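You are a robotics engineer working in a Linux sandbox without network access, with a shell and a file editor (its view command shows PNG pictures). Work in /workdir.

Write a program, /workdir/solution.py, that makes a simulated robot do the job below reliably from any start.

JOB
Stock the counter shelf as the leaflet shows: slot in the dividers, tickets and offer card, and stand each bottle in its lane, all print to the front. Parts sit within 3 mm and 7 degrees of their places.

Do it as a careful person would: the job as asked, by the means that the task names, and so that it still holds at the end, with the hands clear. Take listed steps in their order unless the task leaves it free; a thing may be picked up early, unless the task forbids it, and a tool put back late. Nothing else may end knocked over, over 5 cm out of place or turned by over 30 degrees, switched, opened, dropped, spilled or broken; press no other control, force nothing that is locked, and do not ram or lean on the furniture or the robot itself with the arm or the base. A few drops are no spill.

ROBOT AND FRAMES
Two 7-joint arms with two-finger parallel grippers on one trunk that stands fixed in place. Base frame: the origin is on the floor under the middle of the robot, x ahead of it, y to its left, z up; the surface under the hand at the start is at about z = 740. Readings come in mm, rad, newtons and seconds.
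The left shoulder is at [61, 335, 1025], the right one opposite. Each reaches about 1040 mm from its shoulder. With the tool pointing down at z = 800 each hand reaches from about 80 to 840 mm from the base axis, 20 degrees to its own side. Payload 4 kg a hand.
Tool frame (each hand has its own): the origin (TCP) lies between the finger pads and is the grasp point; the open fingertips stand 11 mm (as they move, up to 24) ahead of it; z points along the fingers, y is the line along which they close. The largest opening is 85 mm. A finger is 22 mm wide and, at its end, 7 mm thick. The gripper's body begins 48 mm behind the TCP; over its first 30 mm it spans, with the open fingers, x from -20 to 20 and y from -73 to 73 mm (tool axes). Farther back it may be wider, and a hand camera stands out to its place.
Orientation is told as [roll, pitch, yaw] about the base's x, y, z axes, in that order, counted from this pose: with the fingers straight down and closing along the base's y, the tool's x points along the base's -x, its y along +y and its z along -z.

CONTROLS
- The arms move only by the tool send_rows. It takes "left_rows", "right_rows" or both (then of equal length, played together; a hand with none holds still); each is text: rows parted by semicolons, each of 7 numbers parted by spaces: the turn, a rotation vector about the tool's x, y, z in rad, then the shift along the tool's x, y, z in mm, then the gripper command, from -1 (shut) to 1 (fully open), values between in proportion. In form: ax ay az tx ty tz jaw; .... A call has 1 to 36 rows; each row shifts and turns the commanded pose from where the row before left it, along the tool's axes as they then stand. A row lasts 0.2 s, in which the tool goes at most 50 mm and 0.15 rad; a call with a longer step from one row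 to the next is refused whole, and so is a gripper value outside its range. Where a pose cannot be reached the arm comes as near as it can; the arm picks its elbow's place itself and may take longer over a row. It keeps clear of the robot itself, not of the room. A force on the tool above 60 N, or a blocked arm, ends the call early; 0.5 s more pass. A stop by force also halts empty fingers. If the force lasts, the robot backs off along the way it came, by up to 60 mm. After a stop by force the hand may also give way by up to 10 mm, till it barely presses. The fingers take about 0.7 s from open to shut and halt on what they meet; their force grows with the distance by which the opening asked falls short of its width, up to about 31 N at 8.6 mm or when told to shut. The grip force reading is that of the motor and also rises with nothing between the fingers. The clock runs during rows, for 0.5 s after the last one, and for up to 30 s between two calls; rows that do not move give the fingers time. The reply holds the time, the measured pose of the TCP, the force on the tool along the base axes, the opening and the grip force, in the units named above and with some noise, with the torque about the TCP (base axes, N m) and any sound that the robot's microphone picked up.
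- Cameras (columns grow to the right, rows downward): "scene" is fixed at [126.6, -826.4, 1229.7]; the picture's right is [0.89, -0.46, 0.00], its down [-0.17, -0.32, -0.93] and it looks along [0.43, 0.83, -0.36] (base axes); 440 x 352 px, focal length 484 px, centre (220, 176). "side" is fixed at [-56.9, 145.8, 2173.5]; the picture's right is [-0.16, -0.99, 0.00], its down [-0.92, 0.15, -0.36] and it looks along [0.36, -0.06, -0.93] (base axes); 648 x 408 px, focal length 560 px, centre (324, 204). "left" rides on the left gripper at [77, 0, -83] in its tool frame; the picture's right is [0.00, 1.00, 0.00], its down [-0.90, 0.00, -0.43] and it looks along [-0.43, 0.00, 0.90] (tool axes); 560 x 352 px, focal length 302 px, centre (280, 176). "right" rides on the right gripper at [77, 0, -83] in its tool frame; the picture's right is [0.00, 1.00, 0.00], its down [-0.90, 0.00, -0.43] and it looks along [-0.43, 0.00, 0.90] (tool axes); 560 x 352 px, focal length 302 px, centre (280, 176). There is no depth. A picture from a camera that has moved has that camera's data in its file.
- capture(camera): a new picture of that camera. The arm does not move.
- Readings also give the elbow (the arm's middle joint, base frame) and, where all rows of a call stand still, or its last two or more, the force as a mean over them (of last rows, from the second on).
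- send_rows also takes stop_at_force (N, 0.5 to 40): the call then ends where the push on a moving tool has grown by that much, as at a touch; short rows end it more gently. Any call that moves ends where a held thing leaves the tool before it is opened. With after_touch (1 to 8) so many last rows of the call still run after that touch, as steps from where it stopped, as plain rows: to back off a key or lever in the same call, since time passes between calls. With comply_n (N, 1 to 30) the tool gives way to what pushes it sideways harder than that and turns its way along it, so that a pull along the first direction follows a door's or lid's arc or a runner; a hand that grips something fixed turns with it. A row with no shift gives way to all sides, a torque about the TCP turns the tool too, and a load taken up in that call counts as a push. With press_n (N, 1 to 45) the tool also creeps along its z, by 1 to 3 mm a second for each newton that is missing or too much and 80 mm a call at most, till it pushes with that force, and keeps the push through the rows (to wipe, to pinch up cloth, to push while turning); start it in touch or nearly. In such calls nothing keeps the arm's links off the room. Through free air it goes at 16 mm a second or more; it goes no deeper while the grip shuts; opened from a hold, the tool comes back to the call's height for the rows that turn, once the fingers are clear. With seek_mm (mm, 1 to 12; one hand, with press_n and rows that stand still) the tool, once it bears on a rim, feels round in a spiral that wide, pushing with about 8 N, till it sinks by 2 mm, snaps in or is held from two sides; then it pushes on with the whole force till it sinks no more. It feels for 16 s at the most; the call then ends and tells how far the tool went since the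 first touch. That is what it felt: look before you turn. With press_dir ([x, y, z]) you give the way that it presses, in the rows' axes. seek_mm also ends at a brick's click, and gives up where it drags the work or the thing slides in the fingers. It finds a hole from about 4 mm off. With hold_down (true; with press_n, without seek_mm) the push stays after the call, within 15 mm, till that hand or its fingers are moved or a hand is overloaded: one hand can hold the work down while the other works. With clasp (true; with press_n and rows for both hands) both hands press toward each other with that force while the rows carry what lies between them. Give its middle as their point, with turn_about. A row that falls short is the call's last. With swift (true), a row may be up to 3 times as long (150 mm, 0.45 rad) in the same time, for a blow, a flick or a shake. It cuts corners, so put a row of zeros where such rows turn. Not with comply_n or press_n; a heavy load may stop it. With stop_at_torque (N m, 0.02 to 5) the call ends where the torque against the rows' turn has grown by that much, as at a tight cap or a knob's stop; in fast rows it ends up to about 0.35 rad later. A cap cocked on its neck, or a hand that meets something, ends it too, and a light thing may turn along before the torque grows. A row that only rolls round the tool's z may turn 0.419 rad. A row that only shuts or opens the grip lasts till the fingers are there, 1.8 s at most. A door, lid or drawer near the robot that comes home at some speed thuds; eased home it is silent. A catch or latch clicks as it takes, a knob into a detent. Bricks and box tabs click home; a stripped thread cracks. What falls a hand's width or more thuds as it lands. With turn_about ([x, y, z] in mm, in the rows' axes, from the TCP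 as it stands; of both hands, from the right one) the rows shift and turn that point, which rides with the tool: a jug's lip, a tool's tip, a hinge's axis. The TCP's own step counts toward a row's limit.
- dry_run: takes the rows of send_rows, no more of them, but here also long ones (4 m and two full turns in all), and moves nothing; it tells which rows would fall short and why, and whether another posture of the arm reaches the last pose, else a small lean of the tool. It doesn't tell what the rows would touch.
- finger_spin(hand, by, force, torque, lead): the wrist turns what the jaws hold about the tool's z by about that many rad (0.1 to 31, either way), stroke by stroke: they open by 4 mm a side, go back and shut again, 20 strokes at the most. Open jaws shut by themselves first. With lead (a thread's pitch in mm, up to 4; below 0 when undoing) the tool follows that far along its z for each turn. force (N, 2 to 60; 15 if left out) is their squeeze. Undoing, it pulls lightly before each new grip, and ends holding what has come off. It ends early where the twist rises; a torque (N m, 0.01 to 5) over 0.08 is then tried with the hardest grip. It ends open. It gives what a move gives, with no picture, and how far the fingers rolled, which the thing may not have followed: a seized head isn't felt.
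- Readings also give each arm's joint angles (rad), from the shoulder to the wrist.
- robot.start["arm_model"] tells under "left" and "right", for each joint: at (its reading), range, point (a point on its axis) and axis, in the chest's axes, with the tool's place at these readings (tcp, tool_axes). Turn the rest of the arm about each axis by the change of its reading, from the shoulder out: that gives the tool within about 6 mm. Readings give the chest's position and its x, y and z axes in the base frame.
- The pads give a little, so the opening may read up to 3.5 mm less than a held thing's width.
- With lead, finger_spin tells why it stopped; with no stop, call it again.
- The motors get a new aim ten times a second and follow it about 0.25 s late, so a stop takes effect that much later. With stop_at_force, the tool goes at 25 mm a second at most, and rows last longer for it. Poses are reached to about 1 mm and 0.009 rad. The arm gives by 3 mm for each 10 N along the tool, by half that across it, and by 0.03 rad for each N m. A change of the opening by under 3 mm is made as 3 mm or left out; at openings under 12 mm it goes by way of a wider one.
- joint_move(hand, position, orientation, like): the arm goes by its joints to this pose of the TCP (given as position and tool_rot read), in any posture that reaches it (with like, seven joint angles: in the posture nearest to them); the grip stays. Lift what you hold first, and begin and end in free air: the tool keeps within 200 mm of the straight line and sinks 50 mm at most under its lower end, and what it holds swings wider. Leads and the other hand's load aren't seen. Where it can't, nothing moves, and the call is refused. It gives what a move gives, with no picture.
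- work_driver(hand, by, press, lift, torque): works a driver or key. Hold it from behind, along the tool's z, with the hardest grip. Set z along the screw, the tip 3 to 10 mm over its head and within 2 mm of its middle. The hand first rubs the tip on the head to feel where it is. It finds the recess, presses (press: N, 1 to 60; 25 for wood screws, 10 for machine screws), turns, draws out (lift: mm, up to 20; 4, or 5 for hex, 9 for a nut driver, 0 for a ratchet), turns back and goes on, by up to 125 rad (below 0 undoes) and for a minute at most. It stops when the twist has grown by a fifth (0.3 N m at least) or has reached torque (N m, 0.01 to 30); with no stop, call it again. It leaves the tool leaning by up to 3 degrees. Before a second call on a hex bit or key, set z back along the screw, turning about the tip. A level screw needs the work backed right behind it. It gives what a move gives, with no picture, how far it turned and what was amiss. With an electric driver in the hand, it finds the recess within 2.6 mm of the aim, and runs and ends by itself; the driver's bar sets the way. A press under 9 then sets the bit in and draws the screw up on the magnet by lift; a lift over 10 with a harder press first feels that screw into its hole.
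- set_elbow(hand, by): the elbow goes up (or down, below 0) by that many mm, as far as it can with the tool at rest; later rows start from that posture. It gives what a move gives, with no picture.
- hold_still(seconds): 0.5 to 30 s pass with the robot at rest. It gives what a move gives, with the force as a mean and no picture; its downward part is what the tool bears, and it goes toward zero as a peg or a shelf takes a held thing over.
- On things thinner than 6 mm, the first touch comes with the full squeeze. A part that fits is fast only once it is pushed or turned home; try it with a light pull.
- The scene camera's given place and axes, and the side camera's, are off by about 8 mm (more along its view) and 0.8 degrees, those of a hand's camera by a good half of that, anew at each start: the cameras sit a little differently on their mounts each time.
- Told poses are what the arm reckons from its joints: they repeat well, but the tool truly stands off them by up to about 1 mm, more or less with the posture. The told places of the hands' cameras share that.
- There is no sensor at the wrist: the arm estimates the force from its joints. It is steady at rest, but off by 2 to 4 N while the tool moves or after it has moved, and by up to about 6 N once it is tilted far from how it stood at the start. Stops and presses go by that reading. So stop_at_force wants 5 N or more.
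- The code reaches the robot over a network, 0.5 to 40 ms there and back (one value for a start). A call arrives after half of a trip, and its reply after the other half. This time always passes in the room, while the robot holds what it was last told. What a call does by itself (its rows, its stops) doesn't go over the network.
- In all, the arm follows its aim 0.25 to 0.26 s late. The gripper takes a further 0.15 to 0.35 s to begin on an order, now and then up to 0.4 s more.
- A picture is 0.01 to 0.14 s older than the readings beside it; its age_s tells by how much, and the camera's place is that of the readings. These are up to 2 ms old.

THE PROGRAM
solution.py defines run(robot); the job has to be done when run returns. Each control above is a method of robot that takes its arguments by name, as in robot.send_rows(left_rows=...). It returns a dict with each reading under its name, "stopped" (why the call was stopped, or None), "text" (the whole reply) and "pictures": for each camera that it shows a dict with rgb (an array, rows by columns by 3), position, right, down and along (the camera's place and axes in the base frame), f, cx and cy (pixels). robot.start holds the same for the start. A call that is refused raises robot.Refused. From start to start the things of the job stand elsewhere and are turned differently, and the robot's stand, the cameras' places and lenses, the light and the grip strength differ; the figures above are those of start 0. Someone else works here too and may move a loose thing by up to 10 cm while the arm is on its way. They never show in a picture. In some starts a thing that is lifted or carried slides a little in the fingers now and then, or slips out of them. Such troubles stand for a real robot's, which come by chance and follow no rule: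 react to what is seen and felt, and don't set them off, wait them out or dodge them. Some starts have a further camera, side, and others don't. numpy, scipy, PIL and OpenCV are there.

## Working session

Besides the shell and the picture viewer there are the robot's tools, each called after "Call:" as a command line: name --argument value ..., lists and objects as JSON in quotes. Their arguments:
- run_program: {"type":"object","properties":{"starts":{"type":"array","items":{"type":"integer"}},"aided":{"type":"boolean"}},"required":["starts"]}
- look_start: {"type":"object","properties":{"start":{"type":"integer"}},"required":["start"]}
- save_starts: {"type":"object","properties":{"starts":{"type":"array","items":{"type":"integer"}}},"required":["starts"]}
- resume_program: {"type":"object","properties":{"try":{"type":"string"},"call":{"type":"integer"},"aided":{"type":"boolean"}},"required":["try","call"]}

Start 0 reads:
t: 0.0
left_position: [443.6, 121.9, 1071.3]
left_tool_rot: [-0.003, -0.002, 0.003]
left_ft_force: [0.0, 0.0, 0.0]
left_torque: [0.0, 0.0, 0.0]
left_grip_width: 85.2
left_gripper_force: 0.0
left_joint angles: [0.101, 0.356, -0.574, 1.401, 0.19, 1.436, 2.468]
left_elbow: [203.0, 322.3, 1420.0]
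right_position: [478.6, -256.9, 1047.6]
right_tool_rot: [0.0, 0.0, 0.0]
right_ft_force: [0.0, 0.0, 0.0]
right_torque: [0.0, 0.0, 0.0]
right_grip_width: 85.2
right_gripper_force: 0.1
right_joint angles: [-0.564, 0.536, -1.201, 1.489, 0.499, 1.457, 2.496]
right_elbow: [233.1, -450.1, 1388.9]
chest position: [-0.2, 0.2, 1024.9]
chest axes: [[1.0, 0.0004, 0.0], [-0.0004, 1.0, 0.0], [0.0, 0.0, 1.0]]
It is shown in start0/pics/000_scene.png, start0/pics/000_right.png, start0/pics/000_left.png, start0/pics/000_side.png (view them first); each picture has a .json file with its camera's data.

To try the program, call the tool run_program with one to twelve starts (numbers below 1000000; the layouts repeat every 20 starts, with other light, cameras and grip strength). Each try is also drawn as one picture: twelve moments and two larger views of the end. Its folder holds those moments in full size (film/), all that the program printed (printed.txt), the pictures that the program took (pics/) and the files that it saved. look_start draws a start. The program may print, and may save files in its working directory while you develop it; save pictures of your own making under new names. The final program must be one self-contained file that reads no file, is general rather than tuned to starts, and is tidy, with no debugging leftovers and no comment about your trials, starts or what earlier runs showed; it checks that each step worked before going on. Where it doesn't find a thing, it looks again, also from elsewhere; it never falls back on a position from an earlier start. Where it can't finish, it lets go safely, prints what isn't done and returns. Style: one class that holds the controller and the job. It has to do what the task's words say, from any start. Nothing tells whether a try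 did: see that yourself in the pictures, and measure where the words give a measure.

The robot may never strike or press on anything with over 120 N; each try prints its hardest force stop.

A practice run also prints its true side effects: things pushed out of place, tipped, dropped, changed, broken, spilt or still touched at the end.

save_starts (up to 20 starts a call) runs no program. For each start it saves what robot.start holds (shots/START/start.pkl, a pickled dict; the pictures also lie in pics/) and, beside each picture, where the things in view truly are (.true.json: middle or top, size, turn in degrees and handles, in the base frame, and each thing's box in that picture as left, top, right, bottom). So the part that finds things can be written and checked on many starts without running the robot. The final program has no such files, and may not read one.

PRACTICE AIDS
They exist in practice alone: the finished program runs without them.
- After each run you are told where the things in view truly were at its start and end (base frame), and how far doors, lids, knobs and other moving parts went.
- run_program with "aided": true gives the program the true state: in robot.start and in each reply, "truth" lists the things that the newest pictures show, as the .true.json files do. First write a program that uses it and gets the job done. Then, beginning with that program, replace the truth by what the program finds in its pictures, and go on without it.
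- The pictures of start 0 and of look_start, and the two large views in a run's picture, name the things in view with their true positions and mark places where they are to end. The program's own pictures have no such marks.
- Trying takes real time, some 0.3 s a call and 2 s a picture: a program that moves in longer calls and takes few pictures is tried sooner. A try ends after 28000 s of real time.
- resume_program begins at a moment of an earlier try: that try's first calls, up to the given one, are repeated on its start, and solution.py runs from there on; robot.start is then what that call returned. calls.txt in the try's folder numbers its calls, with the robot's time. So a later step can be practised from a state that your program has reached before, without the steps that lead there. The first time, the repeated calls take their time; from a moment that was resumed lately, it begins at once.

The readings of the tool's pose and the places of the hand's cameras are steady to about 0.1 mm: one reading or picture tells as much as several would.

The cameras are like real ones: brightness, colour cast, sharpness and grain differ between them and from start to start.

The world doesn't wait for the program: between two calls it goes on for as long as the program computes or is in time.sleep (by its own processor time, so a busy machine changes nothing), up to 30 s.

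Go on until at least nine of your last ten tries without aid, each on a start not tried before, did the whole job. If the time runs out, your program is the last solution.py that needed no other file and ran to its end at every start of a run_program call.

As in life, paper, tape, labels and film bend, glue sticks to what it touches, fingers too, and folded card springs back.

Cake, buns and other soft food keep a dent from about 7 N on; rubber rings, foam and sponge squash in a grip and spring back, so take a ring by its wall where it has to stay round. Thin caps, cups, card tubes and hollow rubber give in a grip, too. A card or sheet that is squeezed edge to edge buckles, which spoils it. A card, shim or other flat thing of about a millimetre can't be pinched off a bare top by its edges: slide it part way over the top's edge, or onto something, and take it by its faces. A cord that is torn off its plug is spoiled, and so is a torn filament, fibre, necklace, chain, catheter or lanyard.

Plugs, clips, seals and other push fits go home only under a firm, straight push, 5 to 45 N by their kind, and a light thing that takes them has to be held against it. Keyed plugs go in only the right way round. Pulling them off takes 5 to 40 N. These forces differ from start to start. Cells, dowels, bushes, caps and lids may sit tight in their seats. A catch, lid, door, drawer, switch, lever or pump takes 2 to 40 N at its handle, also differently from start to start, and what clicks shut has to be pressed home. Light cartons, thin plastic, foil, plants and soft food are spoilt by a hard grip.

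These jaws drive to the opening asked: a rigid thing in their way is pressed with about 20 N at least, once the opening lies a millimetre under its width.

```bash
cd /workdir; ls -laR . | head -50; cat start0/pics/*.json; nproc; free -g; python3 -V; pip list 2>/dev/null
```

```text
.:
total 16
drwxr-xr-x  4 agent agent 4096 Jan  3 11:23 .
drwxr-xr-x 22 root  root  4096 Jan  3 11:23 ..
drwxr-xr-x  2 agent agent 4096 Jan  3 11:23 pics
drwxr-xr-x  3 agent agent 4096 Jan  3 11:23 start0

./pics:
total 8
drwxr-xr-x 2 agent agent 4096 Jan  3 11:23 .
drwxr-xr-x 4 agent agent 4096 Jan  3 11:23 ..

./start0:
total 12
drwxr-xr-x 3 agent agent 4096 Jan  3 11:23 .
drwxr-xr-x 4 agent agent 4096 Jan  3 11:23 ..
drwxr-xr-x 2 agent agent 4096 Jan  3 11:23 pics

./start0/pics:
total 1236
drwxr-xr-x 2 agent agent   4096 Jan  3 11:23 .
drwxr-xr-x 3 agent agent   4096 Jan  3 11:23 ..
-rw-r--r-- 1 agent agent    195 Jan  1  1970 000_left.json
-rw-r--r-- 1 agent agent 300178 Jan  1  1970 000_left.png
-rw-r--r-- 1 agent agent    196 Jan  1  1970 000_right.json
-rw-r--r-- 1 agent agent 280040 Jan  1  1970 000_right.png
-rw-r--r-- 1 agent agent    193 Jan  1  1970 000_scene.json
-rw-r--r-- 1 agent agent 276093 Jan  1  1970 000_scene.png
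-rw-r--r-- 1 agent agent    194 Jan  1  1970 000_side.json
-rw-r--r-- 1 agent agent 375049 Jan  1  1970 000_side.png
{"position": [367.4, 122.7, 1153.4], "right": [-0.0034, 1.0, -0.0042], "down": [0.9025, 0.0049, 0.4306], "along": [0.4306, -0.0023, -0.9025], "f": 301.6, "cx": 280.0, "cy": 176.0, "age_s": 0.046}{"position": [402.2, -255.6, 1130.8], "right": [-0.0006, 1.0, -0.0004], "down": [0.9034, 0.0008, 0.4288], "along": [0.4288, -0.0001, -0.9034], "f": 301.6, "cx": 280.0, "cy": 176.0, "age_s": 0.042}{"position": [126.6, -826.4, 1229.7], "right": [0.8879, -0.46, 0.0], "down": [-0.1676, -0.3236, -0.9312], "along": [0.4284, 0.8268, -0.3644], "f": 483.6, "cx": 220.0, "cy": 176.0, "age_s": 0.1}{"position": [-56.9, 145.8, 2173.5], "right": [-0.1599, -0.9871, 0.0], "down": [-0.9199, 0.149, -0.3627], "along": [0.358, -0.058, -0.9319], "f": 560.5, "cx": 324.0, "cy": 204.0, "age_s": 0.088}2
               total        used        free      shared  buff/cache   available
Mem:               3           0           3           0           0           3
Swap:              0           0           0
Python 3.13.15
```

View /workdir/start0/pics/000_scene.png

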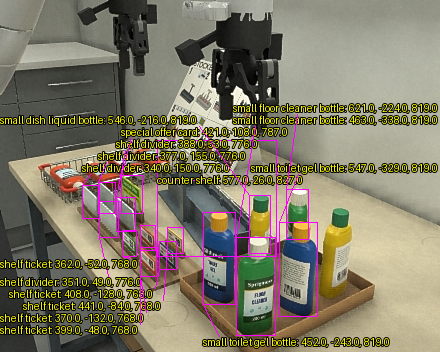

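View /workdir/start0/pics/000_right.png

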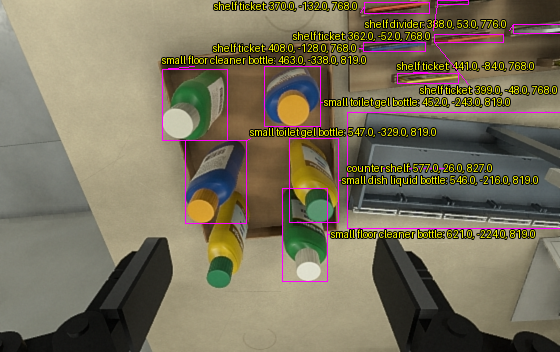

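View /workdir/start0/pics/000_left.png

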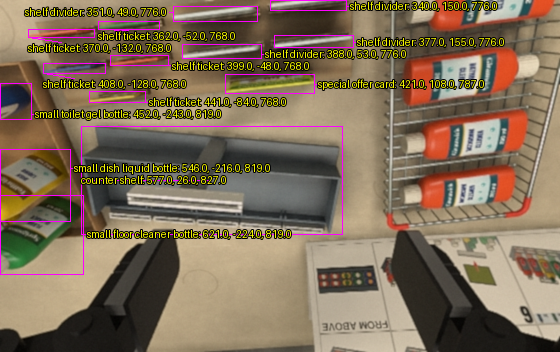

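View /workdir/start0/pics/000_side.png

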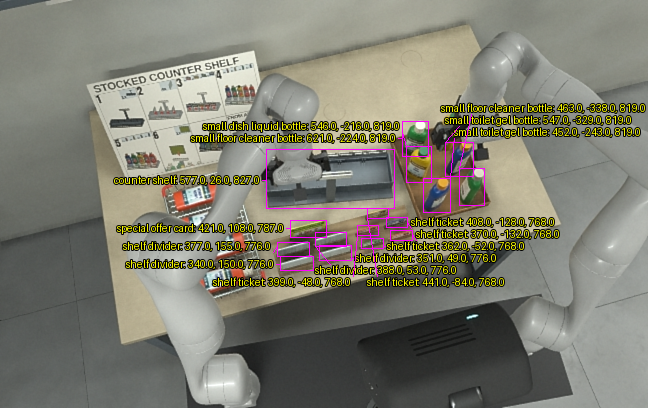

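Call:
save_starts --starts '[0,1,2,3,4,5,6,7,8,9,10,11,12,13,14,15,16,17,18,19]'

```text
shots/0: start.pkl, pics/000_scene.true.json, pics/000_right.true.json, pics/000_left.true.json, pics/000_side.true.json
shots/1: start.pkl, pics/000_scene.true.json, pics/000_right.true.json, pics/000_left.true.json, pics/000_side.true.json
shots/2: start.pkl, pics/000_scene.true.json, pics/000_right.true.json, pics/000_left.true.json, pics/000_side.true.json
shots/3: start.pkl, pics/000_scene.true.json, pics/000_right.true.json, pics/000_left.true.json, pics/000_side.true.json
shots/4: start.pkl, pics/000_scene.true.json, pics/000_right.true.json, pics/000_left.true.json, pics/000_side.true.json
shots/5: start.pkl, pics/000_scene.true.json, pics/000_right.true.json, pics/000_left.true.json, pics/000_side.true.json
shots/6: start.pkl, pics/000_scene.true.json, pics/000_right.true.json, pics/000_left.true.json, pics/000_side.true.json
shots/7: start.pkl, pics/000_scene.true.json, pics/000_right.true.json, pics/000_left.true.json, pics/000_side.true.json
shots/8: start.pkl, pics/000_scene.true.json, pics/000_right.true.json, pics/000_left.true.json, pics/000_side.true.json
shots/9: start.pkl, pics/000_scene.true.json, pics/000_right.true.json, pics/000_left.true.json, pics/000_side.true.json
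shots/10: start.pkl, pics/000_scene.true.json, pics/000_right.true.json, pics/000_left.true.json, pics/000_side.true.json
shots/11: start.pkl, pics/000_scene.true.json, pics/000_right.true.json, pics/000_left.true.json, pics/000_side.true.json
shots/12: start.pkl, pics/000_scene.true.json, pics/000_right.true.json, pics/000_left.true.json, pics/000_side.true.json
shots/13: start.pkl, pics/000_scene.true.json, pics/000_right.true.json, pics/000_left.true.json, pics/000_side.true.json
shots/14: start.pkl, pics/000_scene.true.json, pics/000_right.true.json, pics/000_left.true.json, pics/000_side.true.json
shots/15: start.pkl, pics/000_scene.true.json, pics/000_right.true.json, pics/000_left.true.json, pics/000_side.true.json
shots/16: start.pkl, pics/000_scene.true.json, pics/000_right.true.json, pics/000_left.true.json, pics/000_side.true.json
shots/17: start.pkl, pics/000_scene.true.json, pics/000_right.true.json, pics/000_left.true.json, pics/000_side.true.json
shots/18: start.pkl, pics/000_scene.true.json, pics/000_right.true.json, pics/000_left.true.json, pics/000_side.true.json
shots/19: start.pkl, pics/000_scene.true.json, pics/000_right.true.json, pics/000_left.true.json, pics/000_side.true.json
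```

```bash
cd /workdir; ls -la shots/0 shots/0/pics; cat shots/0/pics/000_side.true.json; echo; python3 -c "
import pickle
d=pickle.load(open('shots/0/start.pkl','rb'))
for k,v in d.items():
    if k!='pictures': print(k,':',v)
print(d['pictures'].keys())
for k,v in d['pictures'].items(): print(k,{a:(b if a!='rgb' else b.shape) for a,b in v.items()})
"; python3 -c "
import cv2,numpy,scipy,PIL;print(cv2.__version__,numpy.__version__,scipy.__version__,PIL.__version__)
import matplotlib"; fc-list | head; find / -name "*.ttf" 2>/dev/null | head
```

```text
shots/0:
total 2404
drwxr-xr-x  3 agent agent    4096 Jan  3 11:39 .
drwxr-xr-x 22 agent agent    4096 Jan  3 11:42 ..
drwxr-xr-x  2 agent agent    4096 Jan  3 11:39 pics
-rw-r--r--  1 agent agent 2445512 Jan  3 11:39 start.pkl

shots/0/pics:
total 1200
drwxr-xr-x 2 agent agent   4096 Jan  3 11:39 .
drwxr-xr-x 3 agent agent   4096 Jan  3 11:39 ..
-rw-r--r-- 1 agent agent    195 Jan  1  1970 000_left.json
-rw-r--r-- 1 agent agent 283357 Jan  1  1970 000_left.png
-rw-r--r-- 1 agent agent   2743 Jan  1  1970 000_left.true.json
-rw-r--r-- 1 agent agent    196 Jan  1  1970 000_right.json
-rw-r--r-- 1 agent agent 266898 Jan  1  1970 000_right.png
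-rw-r--r-- 1 agent agent   2705 Jan  1  1970 000_right.true.json
-rw-r--r-- 1 agent agent    193 Jan  1  1970 000_scene.json
-rw-r--r-- 1 agent agent 264318 Jan  1  1970 000_scene.png
-rw-r--r-- 1 agent agent   2834 Jan  1  1970 000_scene.true.json
-rw-r--r-- 1 agent agent    194 Jan  1  1970 000_side.json
-rw-r--r-- 1 agent agent 363082 Jan  1  1970 000_side.png
-rw-r--r-- 1 agent agent   2838 Jan  1  1970 000_side.true.json
{"time_s": 0.0, "things": [{"name": "counter shelf", "centre": [577.0, 26.0, 827.0], "size": [346.0, 148.0, 174.0], "yaw": 85.0, "tilt": 0, "foot_top_z": [740.0, 914.0], "box": [266, 149, 394, 208]}, {"name": "shelf divider", "centre": [340.0, 150.0, 776.0], "size": [84.0, 3.0, 56.0], "yaw": -84.0, "tilt": 0, "foot_top_z": [748.0, 804.0], "box": [280, 256, 313, 270]}, {"name": "shelf divider", "centre": [377.0, 155.0, 776.0], "size": [84.0, 3.0, 56.0], "yaw": -84.0, "tilt": 0, "foot_top_z": [748.0, 804.0], "box": [277, 242, 309, 256]}, {"name": "shelf divider", "centre": [351.0, 49.0, 776.0], "size": [84.0, 3.0, 56.0], "yaw": -84.0, "tilt": 0, "foot_top_z": [748.0, 804.0], "box": [319, 245, 351, 260]}, {"name": "shelf divider", "centre": [388.0, 53.0, 776.0], "size": [84.0, 3.0, 56.0], "yaw": -84.0, "tilt": 0, "foot_top_z": [748.0, 804.0], "box": [315, 232, 346, 246]}, {"name": "shelf ticket", "centre": [408.0, -128.0, 768.0], "size": [56.0, 2.0, 40.0], "yaw": -84.0, "tilt": 0, "foot_top_z": [748.0, 788.0], "box": [386, 217, 407, 227]}, {"name": "shelf ticket", "centre": [362.0, -52.0, 768.0], "size": [56.0, 2.0, 40.0], "yaw": -84.0, "tilt": 0, "foot_top_z": [748.0, 788.0], "box": [361, 238, 383, 248]}, {"name": "shelf ticket", "centre": [441.0, -84.0, 768.0], "size": [56.0, 2.0, 40.0], "yaw": -84.0, "tilt": 0, "foot_top_z": [748.0, 788.0], "box": [367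, 208, 388, 218]}, {"name": "shelf ticket", "centre": [370.0, -132.0, 768.0], "size": [56.0, 2.0, 40.0], "yaw": -84.0, "tilt": 0, "foot_top_z": [748.0, 788.0], "box": [390, 230, 412, 240]}, {"name": "shelf ticket", "centre": [399.0, -48.0, 768.0], "size": [56.0, 2.0, 40.0], "yaw": -84.0, "tilt": 0, "foot_top_z": [748.0, 788.0], "box": [357, 225, 378, 235]}, {"name": "special offer card", "centre": [421.0, 108.0, 787.0], "size": [95.0, 2.0, 78.0], "yaw": -84.0, "tilt": 0, "foot_top_z": [748.0, 826.0], "box": [290, 220, 326, 237]}, {"name": "small toilet gel bottle", "centre": [452.0, -243.0, 819.0], "size": [56.0, 33.0, 150.0], "yaw": -64.0, "tilt": 0, "foot_top_z": [744.0, 894.0], "box": [423, 178, 450, 212]}, {"name": "small toilet gel bottle", "centre": [547.0, -329.0, 819.0], "size": [56.0, 33.0, 150.0], "yaw": 116.0, "tilt": 0, "foot_top_z": [744.0, 894.0], "box": [445, 142, 473, 176]}, {"name": "small floor cleaner bottle", "centre": [463.0, -338.0, 819.0], "size": [56.0, 33.0, 150.0], "yaw": -9.0, "tilt": 0, "foot_top_z": [744.0, 894.0], "box": [459, 168, 484, 205]}, {"name": "small floor cleaner bottle", "centre": [621.0, -224.0, 819.0], "size": [56.0, 33.0, 150.0], "yaw": -119.0, "tilt": 0, "foot_top_z": [744.0, 894.0], "box": [402, 121, 428, 156]}, {"name": "small dish liquid bottle", "centre": [546.0, -216.0, 819.0], "size": [56.0, 33.0, 150.0], "yaw": -130.0, "tilt": 0, "foot_top_z": [744.0, 894.0], "box": [406, 146, 431, 182]}]}
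stopped : None
text : t: 0.0
left_position: [443.6, 121.9, 1071.3]
left_tool_rot: [-0.003, -0.002, 0.003]
left_ft_force: [0.0, 0.0, 0.0]
left_torque: [0.0, 0.0, 0.0]
left_grip_width: 85.2
left_gripper_force: 0.0
left_joint angles: [0.101, 0.356, -0.574, 1.401, 0.19, 1.436, 2.468]
left_elbow: [203.0, 322.3, 1420.0]
right_position: [478.6, -256.9, 1047.6]
right_tool_rot: [0.0, 0.0, 0.0]
right_ft_force: [0.0, 0.0, 0.0]
right_torque: [0.0, 0.0, 0.0]
right_grip_width: 85.2
right_gripper_force: 0.1
right_joint angles: [-0.564, 0.536, -1.201, 1.489, 0.499, 1.457, 2.496]
right_elbow: [233.1, -450.1, 1388.9]
chest position: [-0.2, 0.2, 1024.9]
chest axes: [[1.0, 0.0004, 0.0], [-0.0004, 1.0, 0.0], [0.0, 0.0, 1.0]]
t : 0.0
left_position : [443.6, 121.9, 1071.3]
left_tool_rot : [-0.003, -0.002, 0.003]
left_ft_force : [0.0, 0.0, 0.0]
left_torque : [0.0, 0.0, 0.0]
left_grip_width : 85.2
left_gripper_force : 0.0
left_joint angles : [0.101, 0.356, -0.574, 1.401, 0.19, 1.436, 2.468]
left_elbow : [203.0, 322.3, 1420.0]
right_position : [478.6, -256.9, 1047.6]
right_tool_rot : [0.0, 0.0, 0.0]
right_ft_force : [0.0, 0.0, 0.0]
right_torque : [0.0, 0.0, 0.0]
right_grip_width : 85.2
right_gripper_force : 0.1
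right_joint angles : [-0.564, 0.536, -1.201, 1.489, 0.499, 1.457, 2.496]
right_elbow : [233.1, -450.1, 1388.9]
chest position : [-0.2, 0.2, 1024.9]
chest axes : [[1.0, 0.0004, 0.0], [-0.0004, 1.0, 0.0], [0.0, 0.0, 1.0]]
arm_model : {'left': {'at': [0.10105, 0.35552, -0.57386, 1.40202, 0.19007, 1.43676, 2.46737], 'range': [[-3.05433, 3.05433], [-2.19911, 2.19911], [-3.05433, 3.05433], [0.03491, 2.53073], [-3.05433, 3.05433], [-2.04204, 2.04204], [-3.05433, 3.05433]], 'point': [[60.0, 330.0, -128.4], [60.5, 335.3, 0.0], [134.0, 334.3, 197.2], [203.1, 321.9, 395.7], [361.1, 188.4, 369.6], [443.3, 122.9, 355.8], [443.4, 122.2, 188.3]], 'axis': [[0.0, 0.0, -1.0], [0.1009, 0.9949, 0.0], [0.3463, -0.0351, 0.9375], [0.5911, 0.7841, -0.189], [0.7763, -0.6167, -0.1307], [0.6219, 0.7831, -0.0017], [0.0013, -0.0032, -1.0]], 'slides': [False, False, False, False, False, False, False], 'tcp': [443.6, 121.8, 46.3], 'tool_axes': [[-1.0, -0.0031, -0.0013], [-0.0031, 1.0, -0.0032], [0.0013, -0.0032, -1.0]]}, 'right': {'at': [-0.56304, 0.53669, -1.20148, 1.48789, 0.49969, 1.45822, 2.49565], 'range': [[-3.05433, 3.05433], [-2.19911, 2.19911], [-3.05433, 3.05433], [0.03491, 2.53073], [-3.05433, 3.05433], [-2.04204, 2.04204], [-3.05433, 3.05433]], 'point': [[60.0, -330.0, -128.4], [57.1, -334.5, 0.0], [144.7, -397.3, 180.8], [232.6, -450.1, 364.6], [394.8, -320.7, 344.2], [478.7, -257.2, 332.2], [478.5, -257.0, 164.8]], 'axis': [[0.0, 0.0, 1.0], [0.5337, 0.8456, 0.0], [-0.4324, 0.2729, -0.8594], [-0.4851, 0.733, 0.4768], [-0.7933, -0.5983, 0.1128], [-0.6021, 0.7984, 0.0008], [0.0008, -0.0004, 1.0]], 'slides': [False, False, False, False, False, False, False], 'tcp': [478.4, -256.9, 22.7], 'tool_axes': [[-1.0, -0.0003, 0.0008], [-0.0003, 1.0, 0.0004], [-0.0008, 0.0004, -1.0]]}}
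dict_keys(['scene', 'right', 'left', 'side'])
scene {'position': array([ 126.6, -826.4, 1229.7]), 'right': array([ 0.8879, -0.46  ,  0.    ]), 'down': array([-0.1676, -0.3236, -0.9312]), 'along': array([ 0.4284,  0.8268, -0.3644]), 'f': 483.6, 'cx': 220.0, 'cy': 176.0, 'age_s': 0.1, 'rgb': (352, 440, 3)}
right {'position': array([ 402.2, -255.6, 1130.8]), 'right': array([-6.e-04,  1.e+00, -4.e-04]), 'down': array([9.034e-01, 8.000e-04, 4.288e-01]), 'along': array([ 4.288e-01, -1.000e-04, -9.034e-01]), 'f': 301.6, 'cx': 280.0, 'cy': 176.0, 'age_s': 0.042, 'rgb': (352, 560, 3)}
left {'position': array([ 367.4,  122.7, 1153.4]), 'right': array([-0.0034,  1.    , -0.0042]), 'down': array([0.9025, 0.0049, 0.4306]), 'along': array([ 0.4306, -0.0023, -0.9025]), 'f': 301.6, 'cx': 280.0, 'cy': 176.0, 'age_s': 0.046, 'rgb': (352, 560, 3)}
side {'position': array([ -56.9,  145.8, 2173.5]), 'right': array([-0.1599, -0.9871,  0.    ]), 'down': array([-0.9199,  0.149 , -0.3627]), 'along': array([ 0.358 , -0.058 , -0.9319]), 'f': 560.5, 'cx': 324.0, 'cy': 204.0, 'age_s': 0.088, 'rgb': (408, 648, 3)}
4.12.0 2.3.5 1.16.1 12.3.0
  File "<string>", line 3, in <module>
    import matplotlib
ModuleNotFoundError: No module named 'matplotlib'
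bash: fc-list: command not found
```

```bash
cd /workdir; mkdir -p tmp; cat > mont.py <<'E'
import sys,cv2,numpy as np
def mont(files,cols,scale=1,out='tmp/m.png',labels=True):
    ims=[]
    for f in files:
        im=cv2.imread(f) if isinstance(f,str) else f
        if scale!=1: im=cv2.resize(im,None,fx=scale,fy=scale,interpolation=cv2.INTER_CUBIC if scale>1 else cv2.INTER_AREA)
        if labels and isinstance(f,str): cv2.putText(im,f[-28:],(3,12),0,0.4,(0,0,255),1)
        ims.append(im)
    h=max(i.shape[0] for i in ims); w=max(i.shape[1] for i in ims)
    rows=(len(ims)+cols-1)//cols
    M=np.zeros((rows*h,cols*w,3),np.uint8)
    for k,i in enumerate(ims):
        M[k//cols*h:k//cols*h+i.shape[0],k%cols*w:k%cols*w+i.shape[1]]=i
    cv2.imwrite(out,M)
if __name__=='__main__':
    mont(sys.argv[3:],int(sys.argv[1]),float(sys.argv[2]))
E
python3 mont.py 4 1 $(for i in 0 1 2 3 4 5 6 7 8 9 10 11; do echo shots/$i/pics/000_scene.png; done); cp tmp/m.png tmp/m1.png;  python3 mont.py 3 1 $(for i in 0 1 2 3 4 5 6 7 8 ; do echo shots/$i/pics/000_side.png; done); cp tmp/m.png tmp/m2.png
```

```text
(no output)
```

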